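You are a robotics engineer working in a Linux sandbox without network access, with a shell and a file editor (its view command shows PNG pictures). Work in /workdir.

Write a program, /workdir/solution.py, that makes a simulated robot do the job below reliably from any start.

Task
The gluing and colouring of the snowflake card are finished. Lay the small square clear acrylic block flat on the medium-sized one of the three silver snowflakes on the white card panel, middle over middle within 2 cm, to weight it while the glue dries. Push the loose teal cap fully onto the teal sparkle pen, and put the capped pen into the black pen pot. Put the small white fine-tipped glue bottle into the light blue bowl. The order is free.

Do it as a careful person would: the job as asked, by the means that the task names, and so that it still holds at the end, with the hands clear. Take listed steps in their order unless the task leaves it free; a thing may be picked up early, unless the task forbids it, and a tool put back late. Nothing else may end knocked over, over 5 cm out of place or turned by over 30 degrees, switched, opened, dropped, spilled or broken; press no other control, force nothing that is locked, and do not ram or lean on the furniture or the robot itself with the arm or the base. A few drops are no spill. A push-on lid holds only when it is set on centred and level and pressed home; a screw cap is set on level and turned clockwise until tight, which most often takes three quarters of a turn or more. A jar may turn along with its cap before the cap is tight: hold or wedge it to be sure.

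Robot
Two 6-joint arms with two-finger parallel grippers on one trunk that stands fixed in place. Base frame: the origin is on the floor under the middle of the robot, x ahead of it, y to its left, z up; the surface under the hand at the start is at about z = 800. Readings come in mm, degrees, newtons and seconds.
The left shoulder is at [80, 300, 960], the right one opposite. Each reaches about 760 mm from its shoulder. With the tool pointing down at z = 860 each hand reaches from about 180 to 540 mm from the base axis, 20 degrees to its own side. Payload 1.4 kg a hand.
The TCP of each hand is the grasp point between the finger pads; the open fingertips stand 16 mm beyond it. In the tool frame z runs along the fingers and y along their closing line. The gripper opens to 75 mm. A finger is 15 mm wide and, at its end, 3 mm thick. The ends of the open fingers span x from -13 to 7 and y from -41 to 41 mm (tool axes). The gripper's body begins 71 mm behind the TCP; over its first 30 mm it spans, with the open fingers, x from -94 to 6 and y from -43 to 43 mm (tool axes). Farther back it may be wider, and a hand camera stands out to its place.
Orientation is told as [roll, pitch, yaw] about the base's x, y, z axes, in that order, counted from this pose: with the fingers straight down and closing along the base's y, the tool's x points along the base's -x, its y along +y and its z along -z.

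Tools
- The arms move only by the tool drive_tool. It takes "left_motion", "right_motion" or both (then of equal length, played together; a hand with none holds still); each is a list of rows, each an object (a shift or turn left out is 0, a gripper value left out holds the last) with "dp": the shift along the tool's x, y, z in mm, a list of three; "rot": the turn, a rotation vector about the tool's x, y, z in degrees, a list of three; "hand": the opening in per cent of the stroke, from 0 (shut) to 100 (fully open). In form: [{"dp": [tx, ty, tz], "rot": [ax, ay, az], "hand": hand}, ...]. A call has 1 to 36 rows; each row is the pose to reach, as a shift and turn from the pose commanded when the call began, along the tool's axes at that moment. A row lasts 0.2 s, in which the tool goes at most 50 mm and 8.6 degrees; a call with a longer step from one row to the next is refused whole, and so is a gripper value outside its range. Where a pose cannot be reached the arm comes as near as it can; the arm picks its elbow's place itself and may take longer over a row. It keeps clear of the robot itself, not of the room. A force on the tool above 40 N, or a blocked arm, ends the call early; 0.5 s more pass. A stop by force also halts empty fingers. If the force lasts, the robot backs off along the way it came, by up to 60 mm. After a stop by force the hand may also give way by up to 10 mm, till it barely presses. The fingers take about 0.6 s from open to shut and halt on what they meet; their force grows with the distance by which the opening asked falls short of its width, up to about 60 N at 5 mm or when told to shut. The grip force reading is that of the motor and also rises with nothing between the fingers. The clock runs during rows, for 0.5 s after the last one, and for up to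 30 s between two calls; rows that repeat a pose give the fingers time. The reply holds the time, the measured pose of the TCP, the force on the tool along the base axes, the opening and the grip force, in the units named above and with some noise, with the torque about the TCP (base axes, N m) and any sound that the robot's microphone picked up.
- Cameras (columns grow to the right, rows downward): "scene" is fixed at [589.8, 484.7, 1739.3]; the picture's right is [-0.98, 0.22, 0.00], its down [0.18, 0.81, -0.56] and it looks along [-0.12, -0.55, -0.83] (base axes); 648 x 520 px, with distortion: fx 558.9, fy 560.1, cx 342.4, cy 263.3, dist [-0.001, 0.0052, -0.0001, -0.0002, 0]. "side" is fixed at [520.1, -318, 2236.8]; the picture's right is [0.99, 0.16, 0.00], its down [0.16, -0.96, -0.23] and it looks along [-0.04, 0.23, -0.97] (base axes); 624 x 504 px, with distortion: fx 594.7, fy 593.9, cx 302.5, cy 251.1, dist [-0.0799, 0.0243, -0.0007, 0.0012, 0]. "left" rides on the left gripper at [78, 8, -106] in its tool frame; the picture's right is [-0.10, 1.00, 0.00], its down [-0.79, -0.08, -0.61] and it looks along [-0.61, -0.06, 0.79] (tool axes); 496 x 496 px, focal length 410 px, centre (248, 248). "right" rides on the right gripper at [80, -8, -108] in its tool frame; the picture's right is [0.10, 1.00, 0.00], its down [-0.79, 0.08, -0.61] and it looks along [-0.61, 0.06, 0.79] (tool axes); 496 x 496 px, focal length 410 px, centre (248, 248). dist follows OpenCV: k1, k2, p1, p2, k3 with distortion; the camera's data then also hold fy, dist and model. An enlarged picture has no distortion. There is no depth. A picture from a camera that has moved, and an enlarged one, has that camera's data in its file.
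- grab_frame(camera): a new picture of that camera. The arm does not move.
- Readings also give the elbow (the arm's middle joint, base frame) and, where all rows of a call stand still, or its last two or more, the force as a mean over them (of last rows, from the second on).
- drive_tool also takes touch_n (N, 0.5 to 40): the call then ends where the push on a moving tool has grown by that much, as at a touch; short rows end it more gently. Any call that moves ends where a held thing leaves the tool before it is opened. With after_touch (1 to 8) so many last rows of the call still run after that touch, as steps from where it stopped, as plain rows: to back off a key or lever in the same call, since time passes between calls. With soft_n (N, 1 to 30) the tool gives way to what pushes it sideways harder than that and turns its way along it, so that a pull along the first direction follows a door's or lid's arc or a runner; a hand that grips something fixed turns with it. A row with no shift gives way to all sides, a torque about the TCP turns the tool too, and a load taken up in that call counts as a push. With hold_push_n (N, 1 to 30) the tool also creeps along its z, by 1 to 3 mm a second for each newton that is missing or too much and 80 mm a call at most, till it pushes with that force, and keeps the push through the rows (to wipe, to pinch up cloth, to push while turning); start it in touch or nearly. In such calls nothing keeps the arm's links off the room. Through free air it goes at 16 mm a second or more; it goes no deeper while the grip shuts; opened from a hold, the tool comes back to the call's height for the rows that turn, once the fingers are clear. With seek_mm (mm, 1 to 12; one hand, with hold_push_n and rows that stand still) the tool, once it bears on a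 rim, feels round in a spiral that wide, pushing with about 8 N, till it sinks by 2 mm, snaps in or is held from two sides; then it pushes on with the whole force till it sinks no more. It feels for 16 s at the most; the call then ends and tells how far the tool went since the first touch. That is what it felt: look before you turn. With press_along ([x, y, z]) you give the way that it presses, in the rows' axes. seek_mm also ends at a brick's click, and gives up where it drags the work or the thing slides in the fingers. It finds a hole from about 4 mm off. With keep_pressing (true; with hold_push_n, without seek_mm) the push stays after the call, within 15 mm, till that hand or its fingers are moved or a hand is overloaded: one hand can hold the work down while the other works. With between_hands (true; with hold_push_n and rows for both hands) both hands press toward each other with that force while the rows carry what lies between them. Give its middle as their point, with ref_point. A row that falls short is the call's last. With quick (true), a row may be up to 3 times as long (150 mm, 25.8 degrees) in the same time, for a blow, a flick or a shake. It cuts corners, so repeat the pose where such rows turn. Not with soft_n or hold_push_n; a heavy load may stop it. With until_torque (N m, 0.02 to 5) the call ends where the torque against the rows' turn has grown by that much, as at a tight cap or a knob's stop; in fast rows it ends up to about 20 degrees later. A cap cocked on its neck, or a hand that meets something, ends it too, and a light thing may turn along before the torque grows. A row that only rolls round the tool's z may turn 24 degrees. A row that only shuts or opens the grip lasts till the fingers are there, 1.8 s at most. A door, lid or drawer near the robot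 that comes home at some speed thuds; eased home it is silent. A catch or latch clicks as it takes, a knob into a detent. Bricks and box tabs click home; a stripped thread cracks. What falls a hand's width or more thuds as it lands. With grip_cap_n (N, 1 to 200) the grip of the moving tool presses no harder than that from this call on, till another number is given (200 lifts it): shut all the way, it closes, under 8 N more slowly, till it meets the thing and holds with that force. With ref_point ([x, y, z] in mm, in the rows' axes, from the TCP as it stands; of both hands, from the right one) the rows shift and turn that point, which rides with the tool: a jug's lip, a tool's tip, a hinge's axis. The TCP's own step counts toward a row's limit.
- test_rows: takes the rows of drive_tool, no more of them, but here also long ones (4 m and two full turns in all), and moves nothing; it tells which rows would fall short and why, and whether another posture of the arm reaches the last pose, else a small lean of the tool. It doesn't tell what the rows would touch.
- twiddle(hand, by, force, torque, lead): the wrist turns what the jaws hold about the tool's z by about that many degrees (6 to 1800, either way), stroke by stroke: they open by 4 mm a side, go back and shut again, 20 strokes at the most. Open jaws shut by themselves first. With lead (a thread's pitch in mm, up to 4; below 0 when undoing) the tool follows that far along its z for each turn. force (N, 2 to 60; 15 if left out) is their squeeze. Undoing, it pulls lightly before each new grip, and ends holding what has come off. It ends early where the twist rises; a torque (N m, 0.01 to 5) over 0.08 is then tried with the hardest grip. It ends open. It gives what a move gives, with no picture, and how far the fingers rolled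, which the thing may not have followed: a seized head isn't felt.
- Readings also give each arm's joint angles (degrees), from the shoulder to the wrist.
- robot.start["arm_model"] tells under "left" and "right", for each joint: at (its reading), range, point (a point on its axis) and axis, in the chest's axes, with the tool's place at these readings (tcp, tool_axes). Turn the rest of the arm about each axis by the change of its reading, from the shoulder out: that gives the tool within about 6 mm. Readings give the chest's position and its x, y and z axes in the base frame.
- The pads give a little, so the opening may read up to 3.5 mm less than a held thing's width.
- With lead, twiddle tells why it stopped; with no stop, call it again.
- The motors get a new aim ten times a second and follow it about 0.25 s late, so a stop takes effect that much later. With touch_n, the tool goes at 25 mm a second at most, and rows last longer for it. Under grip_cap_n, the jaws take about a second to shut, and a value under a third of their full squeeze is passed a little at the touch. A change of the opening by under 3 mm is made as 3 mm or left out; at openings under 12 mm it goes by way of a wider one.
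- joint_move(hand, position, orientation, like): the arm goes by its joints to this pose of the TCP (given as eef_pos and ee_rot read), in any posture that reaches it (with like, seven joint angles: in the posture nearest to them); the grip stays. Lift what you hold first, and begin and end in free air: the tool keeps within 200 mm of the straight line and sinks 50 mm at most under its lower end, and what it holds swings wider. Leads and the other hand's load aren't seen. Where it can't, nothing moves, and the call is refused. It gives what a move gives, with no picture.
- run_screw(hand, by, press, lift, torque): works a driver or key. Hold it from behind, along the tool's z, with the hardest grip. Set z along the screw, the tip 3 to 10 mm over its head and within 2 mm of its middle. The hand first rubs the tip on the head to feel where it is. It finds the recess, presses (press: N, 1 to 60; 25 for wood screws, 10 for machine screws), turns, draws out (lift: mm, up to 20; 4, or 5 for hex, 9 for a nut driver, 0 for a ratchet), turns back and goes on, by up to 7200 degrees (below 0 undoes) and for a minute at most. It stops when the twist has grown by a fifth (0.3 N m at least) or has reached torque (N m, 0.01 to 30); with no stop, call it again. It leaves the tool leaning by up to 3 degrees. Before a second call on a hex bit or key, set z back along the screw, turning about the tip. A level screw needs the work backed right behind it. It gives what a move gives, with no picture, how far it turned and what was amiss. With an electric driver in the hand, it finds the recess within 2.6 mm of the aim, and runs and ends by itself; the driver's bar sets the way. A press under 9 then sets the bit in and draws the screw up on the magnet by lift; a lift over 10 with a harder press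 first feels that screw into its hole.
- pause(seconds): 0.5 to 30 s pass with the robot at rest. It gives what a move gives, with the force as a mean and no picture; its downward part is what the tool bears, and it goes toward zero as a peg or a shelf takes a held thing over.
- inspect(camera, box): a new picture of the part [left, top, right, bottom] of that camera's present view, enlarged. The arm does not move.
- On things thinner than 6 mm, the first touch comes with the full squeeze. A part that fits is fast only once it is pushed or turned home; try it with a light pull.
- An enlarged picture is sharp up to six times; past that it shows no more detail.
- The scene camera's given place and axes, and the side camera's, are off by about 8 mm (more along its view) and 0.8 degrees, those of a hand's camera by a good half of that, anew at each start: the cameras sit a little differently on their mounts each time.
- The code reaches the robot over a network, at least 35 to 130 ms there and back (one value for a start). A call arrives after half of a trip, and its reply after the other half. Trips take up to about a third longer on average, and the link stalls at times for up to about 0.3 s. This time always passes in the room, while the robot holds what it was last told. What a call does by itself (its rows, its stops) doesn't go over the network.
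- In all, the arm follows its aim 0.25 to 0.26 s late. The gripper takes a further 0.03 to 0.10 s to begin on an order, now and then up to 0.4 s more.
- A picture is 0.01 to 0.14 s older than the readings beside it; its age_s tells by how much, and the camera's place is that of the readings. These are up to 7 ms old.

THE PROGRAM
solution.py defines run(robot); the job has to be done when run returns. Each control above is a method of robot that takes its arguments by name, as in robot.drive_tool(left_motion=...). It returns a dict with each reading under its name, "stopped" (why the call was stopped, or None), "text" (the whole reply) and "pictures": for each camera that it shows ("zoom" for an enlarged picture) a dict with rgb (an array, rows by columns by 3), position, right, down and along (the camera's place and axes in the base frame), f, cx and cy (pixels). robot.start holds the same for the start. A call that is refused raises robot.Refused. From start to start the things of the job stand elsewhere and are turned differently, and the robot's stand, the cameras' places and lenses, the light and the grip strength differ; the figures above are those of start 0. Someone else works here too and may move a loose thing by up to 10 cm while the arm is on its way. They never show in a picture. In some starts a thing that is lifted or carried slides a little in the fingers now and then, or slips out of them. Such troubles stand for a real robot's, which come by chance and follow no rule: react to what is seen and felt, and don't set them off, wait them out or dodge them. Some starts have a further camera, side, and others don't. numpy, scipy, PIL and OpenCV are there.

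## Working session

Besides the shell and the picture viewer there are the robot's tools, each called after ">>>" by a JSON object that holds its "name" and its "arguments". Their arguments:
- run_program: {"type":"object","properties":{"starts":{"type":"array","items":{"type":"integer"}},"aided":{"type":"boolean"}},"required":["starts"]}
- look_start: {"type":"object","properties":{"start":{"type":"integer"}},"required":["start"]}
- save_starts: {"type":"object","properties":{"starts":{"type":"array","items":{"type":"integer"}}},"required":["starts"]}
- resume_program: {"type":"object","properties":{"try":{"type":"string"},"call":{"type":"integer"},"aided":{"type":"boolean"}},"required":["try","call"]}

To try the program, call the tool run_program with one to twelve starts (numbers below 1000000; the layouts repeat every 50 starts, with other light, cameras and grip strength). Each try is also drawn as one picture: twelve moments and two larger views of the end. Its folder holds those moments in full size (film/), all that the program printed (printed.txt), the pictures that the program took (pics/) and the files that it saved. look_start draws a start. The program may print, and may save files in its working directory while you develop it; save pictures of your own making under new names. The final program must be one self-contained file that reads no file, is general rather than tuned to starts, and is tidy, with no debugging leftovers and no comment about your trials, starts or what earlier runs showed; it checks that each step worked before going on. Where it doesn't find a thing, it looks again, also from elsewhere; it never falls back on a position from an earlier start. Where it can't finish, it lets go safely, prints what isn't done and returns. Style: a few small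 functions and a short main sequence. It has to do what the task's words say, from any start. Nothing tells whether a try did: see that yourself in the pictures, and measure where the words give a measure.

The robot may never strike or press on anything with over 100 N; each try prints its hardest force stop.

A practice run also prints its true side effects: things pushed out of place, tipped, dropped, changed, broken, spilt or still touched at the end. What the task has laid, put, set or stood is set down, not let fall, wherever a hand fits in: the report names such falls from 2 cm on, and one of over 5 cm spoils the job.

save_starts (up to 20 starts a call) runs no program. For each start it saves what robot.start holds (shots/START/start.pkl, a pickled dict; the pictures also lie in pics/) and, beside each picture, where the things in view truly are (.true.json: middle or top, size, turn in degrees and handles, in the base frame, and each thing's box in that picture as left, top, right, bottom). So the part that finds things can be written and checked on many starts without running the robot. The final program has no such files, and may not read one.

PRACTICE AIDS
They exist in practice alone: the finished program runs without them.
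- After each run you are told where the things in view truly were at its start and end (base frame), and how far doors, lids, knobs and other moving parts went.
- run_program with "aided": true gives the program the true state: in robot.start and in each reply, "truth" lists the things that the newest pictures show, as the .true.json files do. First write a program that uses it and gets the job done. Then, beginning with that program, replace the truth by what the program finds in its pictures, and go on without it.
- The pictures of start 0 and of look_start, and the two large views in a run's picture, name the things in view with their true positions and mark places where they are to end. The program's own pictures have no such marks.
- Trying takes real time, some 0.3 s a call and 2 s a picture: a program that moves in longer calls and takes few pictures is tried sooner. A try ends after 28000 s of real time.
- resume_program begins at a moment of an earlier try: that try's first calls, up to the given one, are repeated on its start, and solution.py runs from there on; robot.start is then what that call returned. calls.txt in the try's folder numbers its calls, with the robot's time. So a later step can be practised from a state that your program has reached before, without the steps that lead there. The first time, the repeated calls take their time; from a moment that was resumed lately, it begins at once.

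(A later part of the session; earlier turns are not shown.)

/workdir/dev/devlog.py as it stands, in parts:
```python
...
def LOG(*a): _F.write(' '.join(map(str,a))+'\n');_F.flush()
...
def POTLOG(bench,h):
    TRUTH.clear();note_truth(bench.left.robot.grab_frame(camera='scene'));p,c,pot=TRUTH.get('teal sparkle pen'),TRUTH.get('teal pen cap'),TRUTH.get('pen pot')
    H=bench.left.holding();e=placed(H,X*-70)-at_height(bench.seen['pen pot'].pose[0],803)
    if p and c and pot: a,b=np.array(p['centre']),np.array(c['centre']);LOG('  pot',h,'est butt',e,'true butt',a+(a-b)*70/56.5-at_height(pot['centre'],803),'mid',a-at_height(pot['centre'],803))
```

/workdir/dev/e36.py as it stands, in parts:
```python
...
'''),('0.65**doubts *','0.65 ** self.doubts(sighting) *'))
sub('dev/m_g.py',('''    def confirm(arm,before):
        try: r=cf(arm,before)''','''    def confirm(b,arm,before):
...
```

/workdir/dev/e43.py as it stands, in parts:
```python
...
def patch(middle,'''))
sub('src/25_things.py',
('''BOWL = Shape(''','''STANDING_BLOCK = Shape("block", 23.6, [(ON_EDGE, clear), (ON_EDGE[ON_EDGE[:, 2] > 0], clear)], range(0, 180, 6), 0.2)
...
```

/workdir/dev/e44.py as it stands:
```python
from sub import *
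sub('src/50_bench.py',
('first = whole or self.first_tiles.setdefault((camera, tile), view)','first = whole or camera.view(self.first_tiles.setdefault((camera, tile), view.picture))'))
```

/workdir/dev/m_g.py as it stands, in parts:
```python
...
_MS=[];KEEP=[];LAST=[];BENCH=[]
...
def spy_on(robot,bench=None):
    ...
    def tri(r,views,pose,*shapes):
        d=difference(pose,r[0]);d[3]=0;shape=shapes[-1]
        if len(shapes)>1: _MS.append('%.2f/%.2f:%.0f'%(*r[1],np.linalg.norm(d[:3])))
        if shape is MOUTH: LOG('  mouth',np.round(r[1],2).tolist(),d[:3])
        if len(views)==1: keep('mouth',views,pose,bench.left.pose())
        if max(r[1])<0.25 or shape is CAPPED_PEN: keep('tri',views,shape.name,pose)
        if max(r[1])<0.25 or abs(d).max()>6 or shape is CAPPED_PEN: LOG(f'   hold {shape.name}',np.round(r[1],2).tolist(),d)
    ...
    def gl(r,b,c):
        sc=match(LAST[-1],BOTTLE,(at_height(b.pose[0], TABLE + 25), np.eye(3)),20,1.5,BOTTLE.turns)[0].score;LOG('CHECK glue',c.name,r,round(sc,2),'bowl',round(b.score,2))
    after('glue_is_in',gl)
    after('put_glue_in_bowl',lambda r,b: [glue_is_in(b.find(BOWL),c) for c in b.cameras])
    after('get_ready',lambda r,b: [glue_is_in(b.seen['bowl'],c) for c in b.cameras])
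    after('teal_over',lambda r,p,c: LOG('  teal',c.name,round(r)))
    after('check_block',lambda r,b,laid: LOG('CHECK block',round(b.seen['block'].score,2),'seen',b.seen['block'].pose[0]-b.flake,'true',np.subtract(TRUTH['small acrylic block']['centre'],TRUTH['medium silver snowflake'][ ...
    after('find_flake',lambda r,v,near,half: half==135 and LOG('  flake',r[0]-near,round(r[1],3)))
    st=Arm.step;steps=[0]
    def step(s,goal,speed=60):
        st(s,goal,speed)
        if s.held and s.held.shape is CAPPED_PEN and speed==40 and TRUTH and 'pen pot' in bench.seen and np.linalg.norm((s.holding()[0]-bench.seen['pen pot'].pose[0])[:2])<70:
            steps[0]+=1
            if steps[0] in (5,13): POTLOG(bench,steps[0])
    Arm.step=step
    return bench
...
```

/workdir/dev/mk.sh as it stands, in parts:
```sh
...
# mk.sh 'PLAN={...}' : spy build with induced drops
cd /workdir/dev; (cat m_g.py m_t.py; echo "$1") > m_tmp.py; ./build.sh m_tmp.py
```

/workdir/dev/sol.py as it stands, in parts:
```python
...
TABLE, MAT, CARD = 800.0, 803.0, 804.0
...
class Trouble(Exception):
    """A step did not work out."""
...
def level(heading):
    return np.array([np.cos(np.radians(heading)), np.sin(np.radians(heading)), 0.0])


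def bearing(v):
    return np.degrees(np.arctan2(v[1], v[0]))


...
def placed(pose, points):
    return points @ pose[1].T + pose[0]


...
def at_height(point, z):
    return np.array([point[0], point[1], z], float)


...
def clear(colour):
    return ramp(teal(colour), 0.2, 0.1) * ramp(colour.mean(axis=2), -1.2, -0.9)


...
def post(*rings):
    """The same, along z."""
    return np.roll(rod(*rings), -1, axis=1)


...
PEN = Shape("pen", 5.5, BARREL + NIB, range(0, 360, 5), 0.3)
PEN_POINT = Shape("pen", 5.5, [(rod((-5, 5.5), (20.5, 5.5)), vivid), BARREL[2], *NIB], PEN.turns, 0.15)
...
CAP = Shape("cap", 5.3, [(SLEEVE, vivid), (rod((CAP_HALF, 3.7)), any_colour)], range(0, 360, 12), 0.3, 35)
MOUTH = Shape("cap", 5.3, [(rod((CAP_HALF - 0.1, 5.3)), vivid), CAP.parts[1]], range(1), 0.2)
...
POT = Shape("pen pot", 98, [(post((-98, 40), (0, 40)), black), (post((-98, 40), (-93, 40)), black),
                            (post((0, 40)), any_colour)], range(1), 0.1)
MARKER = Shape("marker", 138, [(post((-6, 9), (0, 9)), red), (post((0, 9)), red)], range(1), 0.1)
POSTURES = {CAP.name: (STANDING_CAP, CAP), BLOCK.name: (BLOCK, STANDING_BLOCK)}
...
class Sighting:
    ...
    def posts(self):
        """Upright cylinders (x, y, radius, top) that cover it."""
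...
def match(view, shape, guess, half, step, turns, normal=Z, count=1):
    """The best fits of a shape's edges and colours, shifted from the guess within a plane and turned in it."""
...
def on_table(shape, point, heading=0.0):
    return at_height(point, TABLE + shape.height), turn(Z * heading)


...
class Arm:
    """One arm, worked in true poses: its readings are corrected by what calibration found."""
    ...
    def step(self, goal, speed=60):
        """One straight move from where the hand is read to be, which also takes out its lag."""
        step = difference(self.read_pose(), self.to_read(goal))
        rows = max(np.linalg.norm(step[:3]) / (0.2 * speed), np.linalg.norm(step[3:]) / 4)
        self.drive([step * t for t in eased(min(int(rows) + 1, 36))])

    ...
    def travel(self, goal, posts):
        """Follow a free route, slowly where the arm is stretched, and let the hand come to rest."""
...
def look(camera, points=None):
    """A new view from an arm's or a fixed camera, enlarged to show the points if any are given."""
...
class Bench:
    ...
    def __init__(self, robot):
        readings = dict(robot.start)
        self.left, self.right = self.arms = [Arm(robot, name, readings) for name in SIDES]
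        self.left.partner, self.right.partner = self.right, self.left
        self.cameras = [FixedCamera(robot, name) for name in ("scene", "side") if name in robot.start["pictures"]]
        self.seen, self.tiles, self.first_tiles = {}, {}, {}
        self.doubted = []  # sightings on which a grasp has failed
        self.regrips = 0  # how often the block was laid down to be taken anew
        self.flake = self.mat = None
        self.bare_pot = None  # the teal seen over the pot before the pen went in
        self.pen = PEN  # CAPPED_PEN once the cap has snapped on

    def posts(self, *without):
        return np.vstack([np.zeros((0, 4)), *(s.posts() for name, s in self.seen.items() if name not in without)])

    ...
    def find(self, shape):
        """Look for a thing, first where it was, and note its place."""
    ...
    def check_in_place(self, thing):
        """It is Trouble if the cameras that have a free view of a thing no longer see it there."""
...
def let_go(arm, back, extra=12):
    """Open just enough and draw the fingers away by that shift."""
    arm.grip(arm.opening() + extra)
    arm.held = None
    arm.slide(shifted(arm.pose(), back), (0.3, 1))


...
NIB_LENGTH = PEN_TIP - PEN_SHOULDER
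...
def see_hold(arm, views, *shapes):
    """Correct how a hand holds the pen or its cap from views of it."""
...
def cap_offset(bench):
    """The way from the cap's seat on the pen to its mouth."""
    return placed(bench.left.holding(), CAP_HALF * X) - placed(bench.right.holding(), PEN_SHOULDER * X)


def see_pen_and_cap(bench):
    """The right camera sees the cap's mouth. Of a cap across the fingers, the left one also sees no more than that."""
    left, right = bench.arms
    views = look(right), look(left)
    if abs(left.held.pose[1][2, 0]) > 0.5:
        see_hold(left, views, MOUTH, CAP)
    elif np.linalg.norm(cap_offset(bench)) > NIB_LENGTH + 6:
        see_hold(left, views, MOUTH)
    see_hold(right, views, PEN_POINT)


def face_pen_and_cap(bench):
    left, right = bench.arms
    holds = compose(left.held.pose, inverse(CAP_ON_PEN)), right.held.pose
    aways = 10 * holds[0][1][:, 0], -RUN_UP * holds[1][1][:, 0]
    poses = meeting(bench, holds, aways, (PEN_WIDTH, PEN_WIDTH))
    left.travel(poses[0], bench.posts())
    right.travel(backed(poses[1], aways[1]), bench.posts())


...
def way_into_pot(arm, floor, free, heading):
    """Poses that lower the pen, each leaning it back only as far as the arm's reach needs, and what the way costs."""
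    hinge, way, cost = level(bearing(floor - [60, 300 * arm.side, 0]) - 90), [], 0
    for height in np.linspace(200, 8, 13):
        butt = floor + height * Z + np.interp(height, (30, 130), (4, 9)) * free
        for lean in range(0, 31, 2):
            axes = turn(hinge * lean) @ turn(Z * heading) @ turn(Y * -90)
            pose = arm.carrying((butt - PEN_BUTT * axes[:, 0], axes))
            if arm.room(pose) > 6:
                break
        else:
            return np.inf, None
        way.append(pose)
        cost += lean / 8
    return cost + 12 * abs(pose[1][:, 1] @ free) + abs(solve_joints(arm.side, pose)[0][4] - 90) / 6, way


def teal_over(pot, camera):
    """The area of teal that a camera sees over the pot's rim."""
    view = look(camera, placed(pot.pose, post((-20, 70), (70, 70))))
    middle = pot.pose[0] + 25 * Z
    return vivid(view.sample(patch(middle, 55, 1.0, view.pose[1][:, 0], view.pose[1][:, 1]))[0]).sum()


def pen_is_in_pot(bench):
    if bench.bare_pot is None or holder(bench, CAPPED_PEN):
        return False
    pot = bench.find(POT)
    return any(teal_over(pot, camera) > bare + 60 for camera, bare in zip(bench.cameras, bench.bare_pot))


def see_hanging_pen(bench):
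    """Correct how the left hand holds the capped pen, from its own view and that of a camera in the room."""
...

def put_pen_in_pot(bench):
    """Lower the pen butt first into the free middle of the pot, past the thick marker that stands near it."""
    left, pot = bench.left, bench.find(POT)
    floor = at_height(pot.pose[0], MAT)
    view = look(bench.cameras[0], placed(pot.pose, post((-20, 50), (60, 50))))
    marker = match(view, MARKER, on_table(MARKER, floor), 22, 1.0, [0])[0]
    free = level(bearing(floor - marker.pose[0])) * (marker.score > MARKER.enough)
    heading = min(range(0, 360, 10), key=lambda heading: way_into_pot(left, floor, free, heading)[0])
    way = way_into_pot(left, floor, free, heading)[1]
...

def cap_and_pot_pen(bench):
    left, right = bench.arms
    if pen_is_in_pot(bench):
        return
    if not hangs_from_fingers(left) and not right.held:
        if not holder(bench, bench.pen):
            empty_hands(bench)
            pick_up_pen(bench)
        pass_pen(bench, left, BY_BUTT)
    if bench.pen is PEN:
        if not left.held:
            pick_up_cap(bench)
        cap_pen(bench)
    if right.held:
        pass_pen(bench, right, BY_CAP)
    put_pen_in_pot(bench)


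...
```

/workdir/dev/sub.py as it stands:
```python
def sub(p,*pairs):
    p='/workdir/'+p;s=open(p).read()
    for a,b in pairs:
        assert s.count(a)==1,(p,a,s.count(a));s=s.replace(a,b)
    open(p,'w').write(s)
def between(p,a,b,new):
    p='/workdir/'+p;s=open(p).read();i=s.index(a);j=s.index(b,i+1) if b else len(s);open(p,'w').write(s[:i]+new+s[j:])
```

```bash
cd /workdir/dev && cat > /tmp/ed2.py <<'EOF'
import sys; sys.path.insert(0,'/workdir/dev')
from sub import *
sub('src/25_things.py',("(post((0, 9)), red)], range(1), 0.1)","(post((0, 9)), red)], range(1), 0.04)"))
between('src/70_pen.py','def see_pen_and_cap','def face_pen_and_cap','''def see_pen_and_cap(bench):
    """The right camera sees the cap's mouth until the nib is there. So does the left, of a cap across its fingers."""
    left, right = bench.arms
    views, crosswise = (look(right), look(left)), abs(left.held.pose[1][2, 0]) < 0.5
    if np.linalg.norm(cap_offset(bench)) > NIB_LENGTH + 5:
        see_hold(left, views, MOUTH, MOUTH if crosswise else CAP)
    elif not crosswise:
        see_hold(left, views[1:], CAP)
    see_hold(right, views, PEN_POINT)


''')
sub('src/70_pen.py',("np.interp(height, (30, 130), (4, 9))","np.interp(height, (0, 130), (4, 11))"))
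between('src/70_pen.py','def put_pen_in_pot','def cap_and_pot_pen','''def lower_pen(bench, pot, plan):
    """Follow the planned way down, aiming anew at two heights. If the pen is held up, lift it out again."""
    left, way = bench.left, plan()
    for stage in range(1, len(way)):
        try:
            if stage in (1, 4):
                see_hanging_pen(bench)
                way = plan() or way
            if stage in (4, len(way) - 1):
                bench.check_in_place(pot)
            left.step(way[stage], speed=40)
            if np.linalg.norm(left.pose()[0] - way[stage][0]) > 13:
                raise Trouble("the pen is held up in the pot")
        except Trouble:
            for pose in way[stage - 1::-1]:
                left.step(pose)
            raise


def put_pen_in_pot(bench):
    """Lower the pen butt first into the free middle of the pot, past the thick marker that stands near it."""
    left, pot = bench.left, bench.find(POT)
    floor = at_height(pot.pose[0], MAT)
    view = look(bench.cameras[0], placed(pot.pose, post((-20, 50), (60, 50))))
    marker = match(view, MARKER, on_table(MARKER, floor), 22, 1.0, [0])[0]
    free = level(bearing(floor - marker.pose[0]) + next(bench.veers)) * (marker.score > MARKER.enough)
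    heading = min(range(0, 360, 10), key=lambda heading: way_into_pot(left, floor, free, heading)[0])
    way = way_into_pot(left, floor, free, heading)[1]
    if not way:
        raise Trouble("the pen pot is out of reach")
    bare = [teal_over(pot, camera) for camera in bench.cameras]
    left.travel(way[0], bench.posts())
    bench.bare_pot = bare
    lower_pen(bench, pot, lambda: way_into_pot(left, floor, free, heading)[1])
    let_go(left, 70 * Z, extra=6)
    if not pen_is_in_pot(bench):
        raise Trouble("the pen is not seen in the pot")


''')
sub('src/50_bench.py',("        self.pen = PEN  #","        self.veers = cycle((0, 50, -50))  # each try at the pot goes to another side of its middle\n        self.pen = PEN  #"))
sub('dev/m_g.py',("""            steps[0]+=1
            if steps[0] in (5,13): POTLOG(bench,steps[0])""","""            steps[0]+=1;_PM.append('%.0f'%np.linalg.norm(s.pose()[0]-goal[0]))
            if steps[0] in (4,12): POTLOG(bench,steps[0]+1)"""),('_MS=[];','_PM=[];_MS=[];'),
("    st=Arm.step;steps=[0]\n","""    st=Arm.step;steps=[0];lp=G['lower_pen']
    def lower(*a):
        steps[0]=0
        try: lp(*a)
        finally: LOG('  potmiss',*_PM);_PM.clear()
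    G['lower_pen']=lower
"""),("if len(views)==1: keep","if len(views)==1 and shape is MOUTH: keep"),("if len(shapes)>1: _MS.append('%.2f/%.2f:%.0f'%(*r[1],np.linalg.norm(d[:3])))","if shape.name=='cap': _MS.append('/'.join('%.2f'%x for x in r[1])+':%.0f'%np.linalg.norm(d[:3]))"))
EOF
cat sub.py; python3 /tmp/ed2.py; cd /workdir; dev/build.sh m_g.py; awk 'length>120' dev/sol.py; sed -n '/^def see_pen_and_cap/,/^def face/p' dev/sol.py
```

```text
def sub(p,*pairs):
    p='/workdir/'+p;s=open(p).read()
    for a,b in pairs:
        assert s.count(a)==1,(p,a,s.count(a));s=s.replace(a,b)
    open(p,'w').write(s)
def between(p,a,b,new):
    p='/workdir/'+p;s=open(p).read();i=s.index(a);j=s.index(b,i+1) if b else len(s);open(p,'w').write(s[:i]+new+s[j:])
UNDEFINED tweak in run
def see_pen_and_cap(bench):
    """The right camera sees the cap's mouth until the nib is there. So does the left, of a cap across its fingers."""
    left, right = bench.arms
    views, crosswise = (look(right), look(left)), abs(left.held.pose[1][2, 0]) < 0.5
    if np.linalg.norm(cap_offset(bench)) > NIB_LENGTH + 5:
        see_hold(left, views, MOUTH, MOUTH if crosswise else CAP)
    elif not crosswise:
        see_hold(left, views[1:], CAP)
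    see_hold(right, views, PEN_POINT)


def face_pen_and_cap(bench):
```

>>> {"name": "run_program", "arguments": {"starts": [34,84,134,87,137,77,79,129,105,127,133,116], "aided": true}}

```text
start 34: the program ran to its end; ended at 476 s after 326 calls; force stops 0; side effects: none; picture: runs/051_start34/film.png
truly, at the start (base frame, mm): small acrylic block middle [469.0, -6.0, 805.0], turned -131.0 degrees; medium silver snowflake middle [627.0, 53.0, 804.0], turned -88.0 degrees; teal sparkle pen middle [395.0, 149.0, 806.0], turned -90.0 degrees; pen pot middle [393.0, 289.0, 849.0], turned 154.0 degrees; fine-tip glue bottle middle [475.0, -70.0, 812.0], turned -90.0 degrees; blue sorting bowl middle [441.0, -226.0, 821.0], turned -95.0 degrees; pencil middle [419.0, 307.0, 889.0], turned -144.0 degrees; large acrylic block middle [555.0, 325.0, 806.0], turned -82.0 degrees; marker pen middle [407.0, 280.0, 871.0], turned -99.0 degrees; pen middle [390.0, 318.0, 875.0], turned -86.0 degrees; pen middle [394.0, 261.0, 875.0], turned 90.0 degrees; pen middle [368.0, 302.0, 875.0], turned -24.0 degrees; teal pen cap middle [460.0, 180.0, 820.0], turned -90.0 degrees; pencil middle [367.0, 271.0, 889.0], turned 35.0 degrees; cream note card middle [655.0, 325.0, 800.0], turned -87.0 degrees; white background card middle [570.0, 450.0, 800.0], turned -94.0 degrees
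truly, at the end (base frame, mm): small acrylic block middle [626.0, 55.0, 809.0], turned -114.0 degrees; medium silver snowflake middle [626.0, 53.0, 804.0], turned -88.0 degrees; teal sparkle pen middle [385.0, 286.0, 873.0], turned -23.0 degrees; pen pot middle [393.0, 289.0, 849.0], turned 154.0 degrees; fine-tip glue bottle middle [441.0, -227.0, 827.0], turned -50.0 degrees; blue sorting bowl middle [441.0, -226.0, 821.0], turned -95.0 degrees; teal pen cap middle [385.0, 286.0, 929.0], turned -165.0 degrees; pencil middle [367.0, 271.0, 889.0], turned 35.0 degrees; pen middle [368.0, 301.0, 875.0], turned -20.0 degrees; pen middle [390.0, 317.0, 875.0], turned -88.0 degrees; pencil middle [419.0, 307.0, 889.0], turned -143.0 degrees; pen middle [395.0, 261.0, 875.0], turned 90.0 degrees; marker pen middle [417.0, 276.0, 871.0], turned -94.0 degrees; glue nozzle middle [470.0, -203.0, 839.0], turned -50.0 degrees; large acrylic block middle [555.0, 325.0, 806.0], turned -82.0 degrees; silver sparkle pen middle [564.0, -318.0, 806.0], turned 95.0 degrees

start 84: the program ran to its end; ended at 479 s after 320 calls; force stops 0; side effects: none; picture: runs/051_start84/film.png
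truly, at the start (base frame, mm): small acrylic block middle [469.0, -6.0, 805.0], turned -131.0 degrees; medium silver snowflake middle [627.0, 53.0, 804.0], turned -88.0 degrees; teal sparkle pen middle [395.0, 149.0, 806.0], turned -90.0 degrees; pen pot middle [393.0, 289.0, 849.0], turned 154.0 degrees; fine-tip glue bottle middle [475.0, -70.0, 812.0], turned -90.0 degrees; blue sorting bowl middle [441.0, -226.0, 821.0], turned -95.0 degrees; pencil middle [419.0, 307.0, 889.0], turned -144.0 degrees; large acrylic block middle [555.0, 325.0, 806.0], turned -82.0 degrees; marker pen middle [407.0, 280.0, 871.0], turned -99.0 degrees; pen middle [390.0, 318.0, 875.0], turned -86.0 degrees; pen middle [394.0, 261.0, 875.0], turned 90.0 degrees; pen middle [368.0, 302.0, 875.0], turned -24.0 degrees; teal pen cap middle [460.0, 180.0, 820.0], turned -90.0 degrees; pencil middle [367.0, 271.0, 889.0], turned 35.0 degrees; cream note card middle [655.0, 325.0, 800.0], turned -87.0 degrees; white background card middle [570.0, 450.0, 800.0], turned -94.0 degrees
truly, at the end (base frame, mm): small acrylic block middle [628.0, 53.0, 809.0], turned -114.0 degrees; medium silver snowflake middle [627.0, 53.0, 804.0], turned -88.0 degrees; teal sparkle pen middle [383.0, 295.0, 873.0], turned -44.0 degrees; pen pot middle [393.0, 289.0, 849.0], turned 154.0 degrees; fine-tip glue bottle middle [441.0, -227.0, 827.0], turned -52.0 degrees; blue sorting bowl middle [441.0, -226.0, 821.0], turned -95.0 degrees; teal pen cap middle [383.0, 295.0, 929.0], turned -171.0 degrees; pencil middle [367.0, 271.0, 889.0], turned 35.0 degrees; pen middle [368.0, 302.0, 875.0], turned -24.0 degrees; pen middle [390.0, 318.0, 874.0], turned -86.0 degrees; pencil middle [419.0, 307.0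, 889.0], turned -144.0 degrees; pen middle [394.0, 261.0, 875.0], turned 90.0 degrees; marker pen middle [416.0, 278.0, 871.0], turned -99.0 degrees; glue nozzle middle [471.0, -204.0, 839.0], turned -52.0 degrees; large acrylic block middle [555.0, 325.0, 806.0], turned -82.0 degrees; silver sparkle pen middle [564.0, -318.0, 806.0], turned 95.0 degrees

start 134: the program ran to its end; ended at 499 s after 335 calls; force stops 0; side effects: none; picture: runs/051_start134/film.png
truly, at the start (base frame, mm): small acrylic block middle [469.0, -6.0, 805.0], turned -131.0 degrees; medium silver snowflake middle [627.0, 53.0, 804.0], turned -88.0 degrees; teal sparkle pen middle [395.0, 149.0, 806.0], turned -90.0 degrees; pen pot middle [393.0, 289.0, 849.0], turned 154.0 degrees; fine-tip glue bottle middle [475.0, -70.0, 812.0], turned -90.0 degrees; blue sorting bowl middle [441.0, -226.0, 821.0], turned -95.0 degrees; pencil middle [419.0, 307.0, 889.0], turned -144.0 degrees; large acrylic block middle [555.0, 325.0, 806.0], turned -82.0 degrees; marker pen middle [407.0, 280.0, 871.0], turned -99.0 degrees; pen middle [390.0, 318.0, 875.0], turned -86.0 degrees; pen middle [394.0, 261.0, 875.0], turned 90.0 degrees; pen middle [368.0, 302.0, 875.0], turned -24.0 degrees; pencil middle [367.0, 271.0, 889.0], turned 35.0 degrees; teal pen cap middle [460.0, 180.0, 820.0], turned -90.0 degrees; cream note card middle [655.0, 325.0, 800.0], turned -87.0 degrees; white background card middle [570.0, 450.0, 800.0], turned -94.0 degrees
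truly, at the end (base frame, mm): small acrylic block middle [623.0, 55.0, 809.0], turned -113.0 degrees; medium silver snowflake middle [627.0, 53.0, 804.0], turned -88.0 degrees; teal sparkle pen middle [394.0, 287.0, 873.0], turned -41.0 degrees; pen pot middle [393.0, 289.0, 849.0], turned 154.0 degrees; fine-tip glue bottle middle [441.0, -228.0, 827.0], turned -54.0 degrees; blue sorting bowl middle [441.0, -226.0, 821.0], turned -95.0 degrees; teal pen cap middle [394.0, 287.0, 929.0], turned -169.0 degrees; pencil middle [367.0, 271.0, 889.0], turned 35.0 degrees; pen middle [368.0, 302.0, 875.0], turned -24.0 degrees; pen middle [390.0, 318.0, 874.0], turned -86.0 degrees; pencil middle [419.0, 307.0, 889.0], turned -144.0 degrees; pen middle [394.0, 261.0, 875.0], turned 90.0 degrees; marker pen middle [408.0, 279.0, 871.0], turned -102.0 degrees; glue nozzle middle [471.0, -205.0, 838.0], turned -54.0 degrees; large acrylic block middle [555.0, 325.0, 806.0], turned -82.0 degrees; silver sparkle pen middle [564.0, -318.0, 806.0], turned 95.0 degrees

start 87: the program ran to its end; ended at 406 s after 286 calls; force stops 0; side effects: none; picture: runs/051_start87/film.png
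truly, at the start (base frame, mm): small acrylic block middle [465.0, -12.0, 805.0], turned 15.0 degrees; medium silver snowflake middle [727.0, 3.0, 804.0], turned -88.0 degrees; teal sparkle pen middle [495.0, 99.0, 806.0], turned -90.0 degrees; pen pot middle [430.0, 299.0, 849.0], turned -129.0 degrees; fine-tip glue bottle middle [575.0, -120.0, 812.0], turned -90.0 degrees; blue sorting bowl middle [459.0, -268.0, 821.0], turned 54.0 degrees; pen middle [401.0, 302.0, 875.0], turned -9.0 degrees; pen middle [412.0, 278.0, 875.0], turned 53.0 degrees; pencil middle [418.0, 329.0, 889.0], turned -67.0 degrees; marker pen middle [442.0, 311.0, 871.0], turned -22.0 degrees; pencil middle [442.0, 269.0, 889.0], turned 112.0 degrees; pen middle [458.0, 294.0, 875.0], turned 167.0 degrees; silver sparkle pen middle [664.0, -368.0, 806.0], turned 95.0 degrees; glue nozzle middle [615.0, -120.0, 812.0], turned -90.0 degrees; silver pen cap middle [669.0, -424.0, 806.0], turned 95.0 degrees; teal pen cap middle [560.0, 130.0, 820.0], turned -90.0 degrees
truly, at the end (base frame, mm): small acrylic block middle [725.0, 3.0, 811.0], turned 24.0 degrees; medium silver snowflake middle [727.0, 3.0, 805.0], turned -88.0 degrees; teal sparkle pen middle [431.0, 300.0, 873.0], turned 17.0 degrees; pen pot middle [430.0, 299.0, 849.0], turned -129.0 degrees; fine-tip glue bottle middle [462.0, -268.0, 828.0], turned -89.0 degrees; blue sorting bowl middle [459.0, -268.0, 821.0], turned 54.0 degrees; teal pen cap middle [431.0, 300.0, 929.0], turned -64.0 degrees; pencil middle [418.0, 329.0, 889.0], turned -67.0 degrees; pen middle [401.0, 302.0, 874.0], turned -9.0 degrees; pen middle [412.0, 278.0, 875.0], turned 53.0 degrees; pencil middle [442.0, 269.0, 889.0], turned 112.0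 degrees; marker pen middle [442.0, 311.0, 871.0], turned -23.0 degrees; pen middle [458.0, 294.0, 875.0], turned 167.0 degrees; glue nozzle middle [500.0, -268.0, 840.0], turned -89.0 degrees

start 137: the program ran to its end; ended at 449 s after 319 calls; force stops 0; side effects: none; picture: runs/051_start137/film.png
truly, at the start (base frame, mm): small acrylic block middle [465.0, -12.0, 805.0], turned 15.0 degrees; medium silver snowflake middle [727.0, 3.0, 804.0], turned -88.0 degrees; teal sparkle pen middle [495.0, 99.0, 806.0], turned -90.0 degrees; pen pot middle [430.0, 299.0, 849.0], turned -129.0 degrees; fine-tip glue bottle middle [575.0, -120.0, 812.0], turned -90.0 degrees; blue sorting bowl middle [459.0, -268.0, 821.0], turned 54.0 degrees; pen middle [401.0, 302.0, 875.0], turned -9.0 degrees; pen middle [412.0, 278.0, 875.0], turned 53.0 degrees; pencil middle [418.0, 329.0, 889.0], turned -67.0 degrees; marker pen middle [442.0, 311.0, 871.0], turned -22.0 degrees; pencil middle [442.0, 269.0, 889.0], turned 112.0 degrees; pen middle [458.0, 294.0, 875.0], turned 167.0 degrees; silver sparkle pen middle [664.0, -368.0, 806.0], turned 95.0 degrees; glue nozzle middle [615.0, -120.0, 812.0], turned -90.0 degrees; silver pen cap middle [669.0, -424.0, 806.0], turned 95.0 degrees; teal pen cap middle [560.0, 130.0, 820.0], turned -90.0 degrees
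truly, at the end (base frame, mm): small acrylic block middle [724.0, 2.0, 809.0], turned 23.0 degrees; medium silver snowflake middle [727.0, 3.0, 804.0], turned -88.0 degrees; teal sparkle pen middle [430.0, 297.0, 873.0], turned 3.0 degrees; pen pot middle [430.0, 299.0, 849.0], turned -129.0 degrees; fine-tip glue bottle middle [461.0, -269.0, 828.0], turned -95.0 degrees; blue sorting bowl middle [459.0, -268.0, 821.0], turned 54.0 degrees; teal pen cap middle [430.0, 297.0, 929.0], turned -73.0 degrees; pencil middle [418.0, 329.0, 889.0], turned -67.0 degrees; pen middle [401.0, 302.0, 875.0], turned -9.0 degrees; pen middle [412.0, 278.0, 875.0], turned 53.0 degrees; pencil middle [442.0, 269.0, 889.0], turned 112.0 degrees; marker pen middle [442.0, 311.0, 871.0], turned -22.0 degrees; pen middle [458.0, 294.0, 875.0], turned 167.0 degrees; glue nozzle middle [499.0, -269.0, 840.0], turned -95.0 degrees

start 77: the program ran to its end; ended at 505 s after 361 calls; force stops 0; side effects: none; picture: runs/051_start77/film.png
truly, at the start (base frame, mm): small acrylic block middle [526.0, -43.0, 805.0], turned -57.0 degrees; medium silver snowflake middle [677.0, 3.0, 804.0], turned -88.0 degrees; teal sparkle pen middle [445.0, 99.0, 806.0], turned -90.0 degrees; pen pot middle [473.0, 250.0, 849.0], turned 161.0 degrees; fine-tip glue bottle middle [525.0, -120.0, 812.0], turned -90.0 degrees; blue sorting bowl middle [455.0, -279.0, 821.0], turned 68.0 degrees; pen middle [447.0, 260.0, 875.0], turned -17.0 degrees; pencil middle [449.0, 229.0, 889.0], turned 42.0 degrees; pen middle [466.0, 278.0, 875.0], turned -79.0 degrees; pen middle [478.0, 222.0, 875.0], turned 97.0 degrees; marker pen middle [488.0, 243.0, 871.0], turned -92.0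 degrees; pencil middle [497.0, 271.0, 889.0], turned -137.0 degrees; silver sparkle pen middle [614.0, -368.0, 806.0], turned 95.0 degrees; glue nozzle middle [565.0, -120.0, 812.0], turned -90.0 degrees; silver pen cap middle [619.0, -424.0, 806.0], turned 95.0 degrees; gold sparkle pen middle [651.0, -372.0, 806.0], turned 98.0 degrees
truly, at the end (base frame, mm): small acrylic block middle [671.0, 8.0, 809.0], turned -116.0 degrees; medium silver snowflake middle [677.0, 3.0, 804.0], turned -88.0 degrees; teal sparkle pen middle [478.0, 256.0, 873.0], turned -48.0 degrees; pen pot middle [473.0, 250.0, 849.0], turned 161.0 degrees; fine-tip glue bottle middle [458.0, -279.0, 828.0], turned -90.0 degrees; blue sorting bowl middle [455.0, -279.0, 821.0], turned 68.0 degrees; teal pen cap middle [478.0, 256.0, 929.0], turned -153.0 degrees; pen middle [447.0, 260.0, 875.0], turned -17.0 degrees; pencil middle [449.0, 229.0, 889.0], turned 42.0 degrees; pen middle [466.0, 278.0, 875.0], turned -79.0 degrees; pencil middle [497.0, 271.0, 889.0], turned -137.0 degrees; pen middle [478.0, 222.0, 875.0], turned 97.0 degrees; marker pen middle [488.0, 243.0, 871.0], turned -92.0 degrees; glue nozzle middle [496.0, -279.0, 840.0], turned -90.0 degrees; silver sparkle pen middle [614.0, -368.0, 806.0], turned 95.0 degrees; large acrylic block middle [605.0, 275.0, 806.0], turned -82.0 degrees

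start 79: the program ran to its end; ended at 491 s after 312 calls; force stops 0; side effects: none; picture: runs/051_start79/film.png
truly, at the start (base frame, mm): small acrylic block middle [521.0, -43.0, 805.0], turned -5.0 degrees; medium silver snowflake middle [727.0, 3.0, 804.0], turned -88.0 degrees; teal sparkle pen middle [495.0, 99.0, 806.0], turned -90.0 degrees; pen pot middle [446.0, 286.0, 849.0], turned 162.0 degrees; fine-tip glue bottle middle [575.0, -120.0, 812.0], turned -90.0 degrees; blue sorting bowl middle [443.0, -253.0, 821.0], turned -157.0 degrees; pen middle [420.0, 296.0, 875.0], turned -16.0 degrees; pencil middle [422.0, 265.0, 889.0], turned 43.0 degrees; pen middle [439.0, 314.0, 875.0], turned -78.0 degrees; pen middle [451.0, 258.0, 875.0], turned 98.0 degrees; marker pen middle [461.0, 279.0, 871.0], turned -92.0 degrees; pencil middle [470.0, 308.0, 889.0], turned -136.0 degrees; silver sparkle pen middle [664.0, -368.0, 806.0], turned 95.0 degrees; glue nozzle middle [615.0, -120.0, 812.0], turned -90.0 degrees; silver pen cap middle [669.0, -424.0, 806.0], turned 95.0 degrees; teal pen cap middle [560.0, 130.0, 820.0], turned -90.0 degrees
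truly, at the end (base frame, mm): small acrylic block middle [728.0, 1.0, 809.0], turned -24.0 degrees; medium silver snowflake middle [728.0, 2.0, 804.0], turned -88.0 degrees; teal sparkle pen middle [444.0, 289.0, 873.0], turned -80.0 degrees; pen pot middle [446.0, 286.0, 849.0], turned 162.0 degrees; fine-tip glue bottle middle [444.0, -252.0, 828.0], turned -50.0 degrees; blue sorting bowl middle [443.0, -253.0, 821.0], turned -157.0 degrees; teal pen cap middle [444.0, 289.0, 929.0], turned -111.0 degrees; pencil middle [422.0, 265.0, 889.0], turned 43.0 degrees; pen middle [420.0, 296.0, 875.0], turned -16.0 degrees; pen middle [439.0, 314.0, 875.0], turned -78.0 degrees; pencil middle [470.0, 308.0, 889.0], turned -136.0 degrees; pen middle [451.0, 258.0, 875.0], turned 98.0 degrees; marker pen middle [461.0, 279.0, 871.0], turned -92.0 degrees; glue nozzle middle [473.0, -228.0, 840.0], turned -50.0 degrees

start 129: the program ran to its end; ended at 478 s after 326 calls; force stops 0; side effects: none; picture: runs/051_start129/film.png
truly, at the start (base frame, mm): small acrylic block middle [521.0, -43.0, 805.0], turned -5.0 degrees; medium silver snowflake middle [727.0, 3.0, 804.0], turned -88.0 degrees; teal sparkle pen middle [495.0, 99.0, 806.0], turned -90.0 degrees; pen pot middle [446.0, 286.0, 849.0], turned 162.0 degrees; fine-tip glue bottle middle [575.0, -120.0, 812.0], turned -90.0 degrees; blue sorting bowl middle [443.0, -253.0, 821.0], turned -157.0 degrees; pen middle [420.0, 296.0, 875.0], turned -16.0 degrees; pencil middle [422.0, 265.0, 889.0], turned 43.0 degrees; pen middle [439.0, 314.0, 875.0], turned -78.0 degrees; pen middle [451.0, 258.0, 875.0], turned 98.0 degrees; marker pen middle [461.0, 279.0, 871.0], turned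 -92.0 degrees; pencil middle [470.0, 308.0, 889.0], turned -136.0 degrees; silver sparkle pen middle [664.0, -368.0, 806.0], turned 95.0 degrees; glue nozzle middle [615.0, -120.0, 812.0], turned -90.0 degrees; silver pen cap middle [669.0, -424.0, 806.0], turned 95.0 degrees; teal pen cap middle [560.0, 130.0, 820.0], turned -90.0 degrees
truly, at the end (base frame, mm): small acrylic block middle [699.0, 15.0, 809.0], turned -26.0 degrees; medium silver snowflake middle [705.0, 14.0, 804.0], turned -90.0 degrees; teal sparkle pen middle [444.0, 287.0, 873.0], turned -94.0 degrees; pen pot middle [446.0, 286.0, 849.0], turned 162.0 degrees; fine-tip glue bottle middle [445.0, -251.0, 828.0], turned -50.0 degrees; blue sorting bowl middle [443.0, -253.0, 821.0], turned -157.0 degrees; teal pen cap middle [444.0, 287.0, 929.0], turned -105.0 degrees; pencil middle [422.0, 265.0, 889.0], turned 43.0 degrees; pen middle [420.0, 296.0, 875.0], turned -16.0 degrees; pen middle [439.0, 314.0, 875.0], turned -78.0 degrees; pencil middle [470.0, 308.0, 889.0], turned -136.0 degrees; pen middle [451.0, 258.0, 875.0], turned 98.0 degrees; marker pen middle [461.0, 279.0, 871.0], turned -92.0 degrees; glue nozzle middle [474.0, -227.0, 840.0], turned -50.0 degrees

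start 105: the program ran to its end; ended at 420 s after 280 calls; force stops 0; side effects: none; picture: runs/051_start105/film.png
truly, at the start (base frame, mm): small acrylic block middle [505.0, -4.0, 805.0], turned 43.0 degrees; medium silver snowflake middle [727.0, 53.0, 804.0], turned -88.0 degrees; teal sparkle pen middle [495.0, 149.0, 806.0], turned -90.0 degrees; pen pot middle [445.0, 312.0, 849.0], turned 27.0 degrees; fine-tip glue bottle middle [575.0, -70.0, 812.0], turned -90.0 degrees; blue sorting bowl middle [451.0, -131.0, 821.0], turned -5.0 degrees; pen middle [422.0, 328.0, 875.0], turned -37.0 degrees; marker pen middle [429.0, 307.0, 871.0], turned 133.0 degrees; pencil middle [444.0, 280.0, 889.0], turned 89.0 degrees; pencil middle [447.0, 344.0, 889.0], turned -92.0 degrees; pen middle [470.0, 297.0, 875.0], turned 147.0 degrees; pen middle [471.0, 324.0, 875.0], turned -151.0 degrees; silver sparkle pen middle [664.0, -318.0, 806.0], turned 95.0 degrees; teal pen cap middle [560.0, 180.0, 820.0], turned -90.0 degrees; silver pen cap middle [669.0, -374.0, 806.0], turned 95.0 degrees; gold sparkle pen middle [701.0, -322.0, 806.0], turned 98.0 degrees
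truly, at the end (base frame, mm): small acrylic block middle [723.0, 55.0, 809.0], turned 69.0 degrees; medium silver snowflake middle [727.0, 53.0, 804.0], turned -88.0 degrees; teal sparkle pen middle [448.0, 313.0, 873.0], turned 6.0 degrees; pen pot middle [445.0, 312.0, 849.0], turned 27.0 degrees; fine-tip glue bottle middle [452.0, -133.0, 827.0], turned -92.0 degrees; blue sorting bowl middle [451.0, -131.0, 821.0], turned -5.0 degrees; teal pen cap middle [448.0, 313.0, 929.0], turned -84.0 degrees; pen middle [422.0, 328.0, 875.0], turned -37.0 degrees; pencil middle [447.0, 344.0, 889.0], turned -92.0 degrees; pencil middle [444.0, 280.0, 889.0], turned 89.0 degrees; marker pen middle [429.0, 307.0, 871.0], turned 133.0 degrees; pen middle [471.0, 324.0, 875.0], turned -151.0 degrees; pen middle [470.0, 297.0, 875.0], turned 147.0 degrees; glue nozzle middle [490.0, -134.0, 839.0], turned -92.0 degrees

start 127: the program ran to its end; ended at 460 s after 338 calls; force stops 0; side effects: none; picture: runs/051_start127/film.png
truly, at the start (base frame, mm): small acrylic block middle [526.0, -43.0, 805.0], turned -57.0 degrees; medium silver snowflake middle [677.0, 3.0, 804.0], turned -88.0 degrees; teal sparkle pen middle [445.0, 99.0, 806.0], turned -90.0 degrees; pen pot middle [473.0, 250.0, 849.0], turned 161.0 degrees; fine-tip glue bottle middle [525.0, -120.0, 812.0], turned -90.0 degrees; blue sorting bowl middle [455.0, -279.0, 821.0], turned 68.0 degrees; pen middle [447.0, 260.0, 875.0], turned -17.0 degrees; pencil middle [449.0, 229.0, 889.0], turned 42.0 degrees; pen middle [466.0, 278.0, 875.0], turned -79.0 degrees; pen middle [478.0, 222.0, 875.0], turned 97.0 degrees; marker pen middle [488.0, 243.0, 871.0], turned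 -92.0 degrees; pencil middle [497.0, 271.0, 889.0], turned -137.0 degrees; silver sparkle pen middle [614.0, -368.0, 806.0], turned 95.0 degrees; glue nozzle middle [565.0, -120.0, 812.0], turned -90.0 degrees; silver pen cap middle [619.0, -424.0, 806.0], turned 95.0 degrees; teal pen cap middle [510.0, 130.0, 820.0], turned -90.0 degrees
truly, at the end (base frame, mm): small acrylic block middle [676.0, 4.0, 809.0], turned -25.0 degrees; medium silver snowflake middle [677.0, 2.0, 804.0], turned -88.0 degrees; teal sparkle pen middle [465.0, 251.0, 873.0], turned 21.0 degrees; pen pot middle [473.0, 250.0, 849.0], turned 161.0 degrees; fine-tip glue bottle middle [459.0, -280.0, 828.0], turned -89.0 degrees; blue sorting bowl middle [455.0, -279.0, 821.0], turned 68.0 degrees; teal pen cap middle [465.0, 251.0, 929.0], turned -145.0 degrees; pen middle [447.0, 260.0, 875.0], turned -17.0 degrees; pencil middle [449.0, 229.0, 889.0], turned 42.0 degrees; pen middle [466.0, 278.0, 875.0], turned -79.0 degrees; pencil middle [497.0, 271.0, 889.0], turned -137.0 degrees; pen middle [478.0, 222.0, 875.0], turned 97.0 degrees; marker pen middle [488.0, 243.0, 871.0], turned -92.0 degrees; glue nozzle middle [497.0, -280.0, 841.0], turned -89.0 degrees; silver sparkle pen middle [614.0, -368.0, 806.0], turned 95.0 degrees; large acrylic block middle [605.0, 275.0, 806.0], turned -82.0 degrees

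start 133: the program ran to its end; ended at 475 s after 329 calls; force stops 0; side effects: none; picture: runs/051_start133/film.png
truly, at the start (base frame, mm): small acrylic block middle [584.0, -53.0, 805.0], turned -15.0 degrees; medium silver snowflake middle [727.0, 3.0, 804.0], turned -88.0 degrees; teal sparkle pen middle [495.0, 99.0, 806.0], turned -90.0 degrees; pen pot middle [520.0, 251.0, 849.0], turned 130.0 degrees; fine-tip glue bottle middle [575.0, -120.0, 812.0], turned -90.0 degrees; blue sorting bowl middle [541.0, -339.0, 821.0], turned 139.0 degrees; pencil middle [489.0, 245.0, 889.0], turned 11.0 degrees; pen middle [502.0, 273.0, 875.0], turned -48.0 degrees; pen middle [510.0, 225.0, 875.0], turned 66.0 degrees; pen middle [528.0, 278.0, 875.0], turned -110.0 degrees; marker pen middle [529.0, 237.0, 871.0], turned -123.0 degrees; pencil middle [551.0, 257.0, 889.0], turned -168.0 degrees; silver sparkle pen middle [664.0, -368.0, 806.0], turned 95.0 degrees; glue nozzle middle [615.0, -120.0, 812.0], turned -90.0 degrees; teal pen cap middle [560.0, 130.0, 820.0], turned -90.0 degrees; silver pen cap middle [669.0, -424.0, 806.0], turned 95.0 degrees
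truly, at the end (base frame, mm): small acrylic block middle [721.0, 5.0, 809.0], turned -24.0 degrees; medium silver snowflake middle [727.0, 3.0, 804.0], turned -88.0 degrees; teal sparkle pen middle [523.0, 257.0, 873.0], turned -35.0 degrees; pen pot middle [520.0, 251.0, 849.0], turned 130.0 degrees; fine-tip glue bottle middle [545.0, -339.0, 828.0], turned -90.0 degrees; blue sorting bowl middle [541.0, -339.0, 821.0], turned 139.0 degrees; teal pen cap middle [523.0, 257.0, 929.0], turned -158.0 degrees; pencil middle [489.0, 245.0, 889.0], turned 11.0 degrees; pen middle [502.0, 273.0, 875.0], turned -48.0 degrees; pen middle [528.0, 278.0, 875.0], turned -110.0 degrees; pen middle [510.0, 225.0, 875.0], turned 66.0 degrees; pencil middle [551.0, 257.0, 889.0], turned -168.0 degrees; marker pen middle [529.0, 237.0, 871.0], turned -123.0 degrees; glue nozzle middle [583.0, -339.0, 841.0], turned -90.0 degrees

start 116: the program ran to its end; ended at 412 s after 278 calls; force stops 0; side effects: none; picture: runs/051_start116/film.png
truly, at the start (base frame, mm): small acrylic block middle [526.0, -96.0, 805.0], turned 8.0 degrees; medium silver snowflake middle [677.0, -47.0, 804.0], turned -88.0 degrees; teal sparkle pen middle [445.0, 49.0, 806.0], turned -90.0 degrees; pen pot middle [374.0, 235.0, 849.0], turned -42.0 degrees; fine-tip glue bottle middle [525.0, -170.0, 812.0], turned -90.0 degrees; blue sorting bowl middle [485.0, -263.0, 821.0], turned -174.0 degrees; pencil middle [404.0, 245.0, 889.0], turned -161.0 degrees; pen middle [381.0, 262.0, 875.0], turned -106.0 degrees; pen middle [394.0, 215.0, 875.0], turned 140.0 degrees; marker pen middle [363.0, 248.0, 871.0], turned 64.0 degrees; large acrylic block middle [605.0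, 225.0, 806.0], turned -82.0 degrees; white background card middle [620.0, 350.0, 800.0], turned -94.0 degrees; pen middle [369.0, 207.0, 875.0], turned 78.0 degrees; pencil middle [344.0, 225.0, 889.0], turned 20.0 degrees; glue nozzle middle [565.0, -170.0, 812.0], turned -90.0 degrees; teal pen cap middle [510.0, 80.0, 820.0], turned -90.0 degrees
truly, at the end (base frame, mm): small acrylic block middle [678.0, -47.0, 809.0], turned 23.0 degrees; medium silver snowflake middle [677.0, -47.0, 804.0], turned -88.0 degrees; teal sparkle pen middle [381.0, 225.0, 873.0], turned -67.0 degrees; pen pot middle [374.0, 235.0, 849.0], turned -42.0 degrees; fine-tip glue bottle middle [488.0, -264.0, 828.0], turned -90.0 degrees; blue sorting bowl middle [485.0, -263.0, 821.0], turned -174.0 degrees; teal pen cap middle [381.0, 225.0, 929.0], turned -144.0 degrees; pencil middle [344.0, 225.0, 889.0], turned 20.0 degrees; pen middle [381.0, 262.0, 875.0], turned -106.0 degrees; pencil middle [404.0, 245.0, 889.0], turned -161.0 degrees; marker pen middle [363.0, 248.0, 871.0], turned 64.0 degrees; pen middle [369.0, 207.0, 874.0], turned 78.0 degrees; pen middle [394.0, 215.0, 875.0], turned 140.0 degrees; glue nozzle middle [526.0, -264.0, 840.0], turned -90.0 degrees; silver sparkle pen middle [614.0, -418.0, 806.0], turned 95.0 degrees; white background card middle [620.0, 350.0, 800.0], turned -94.0 degrees
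```

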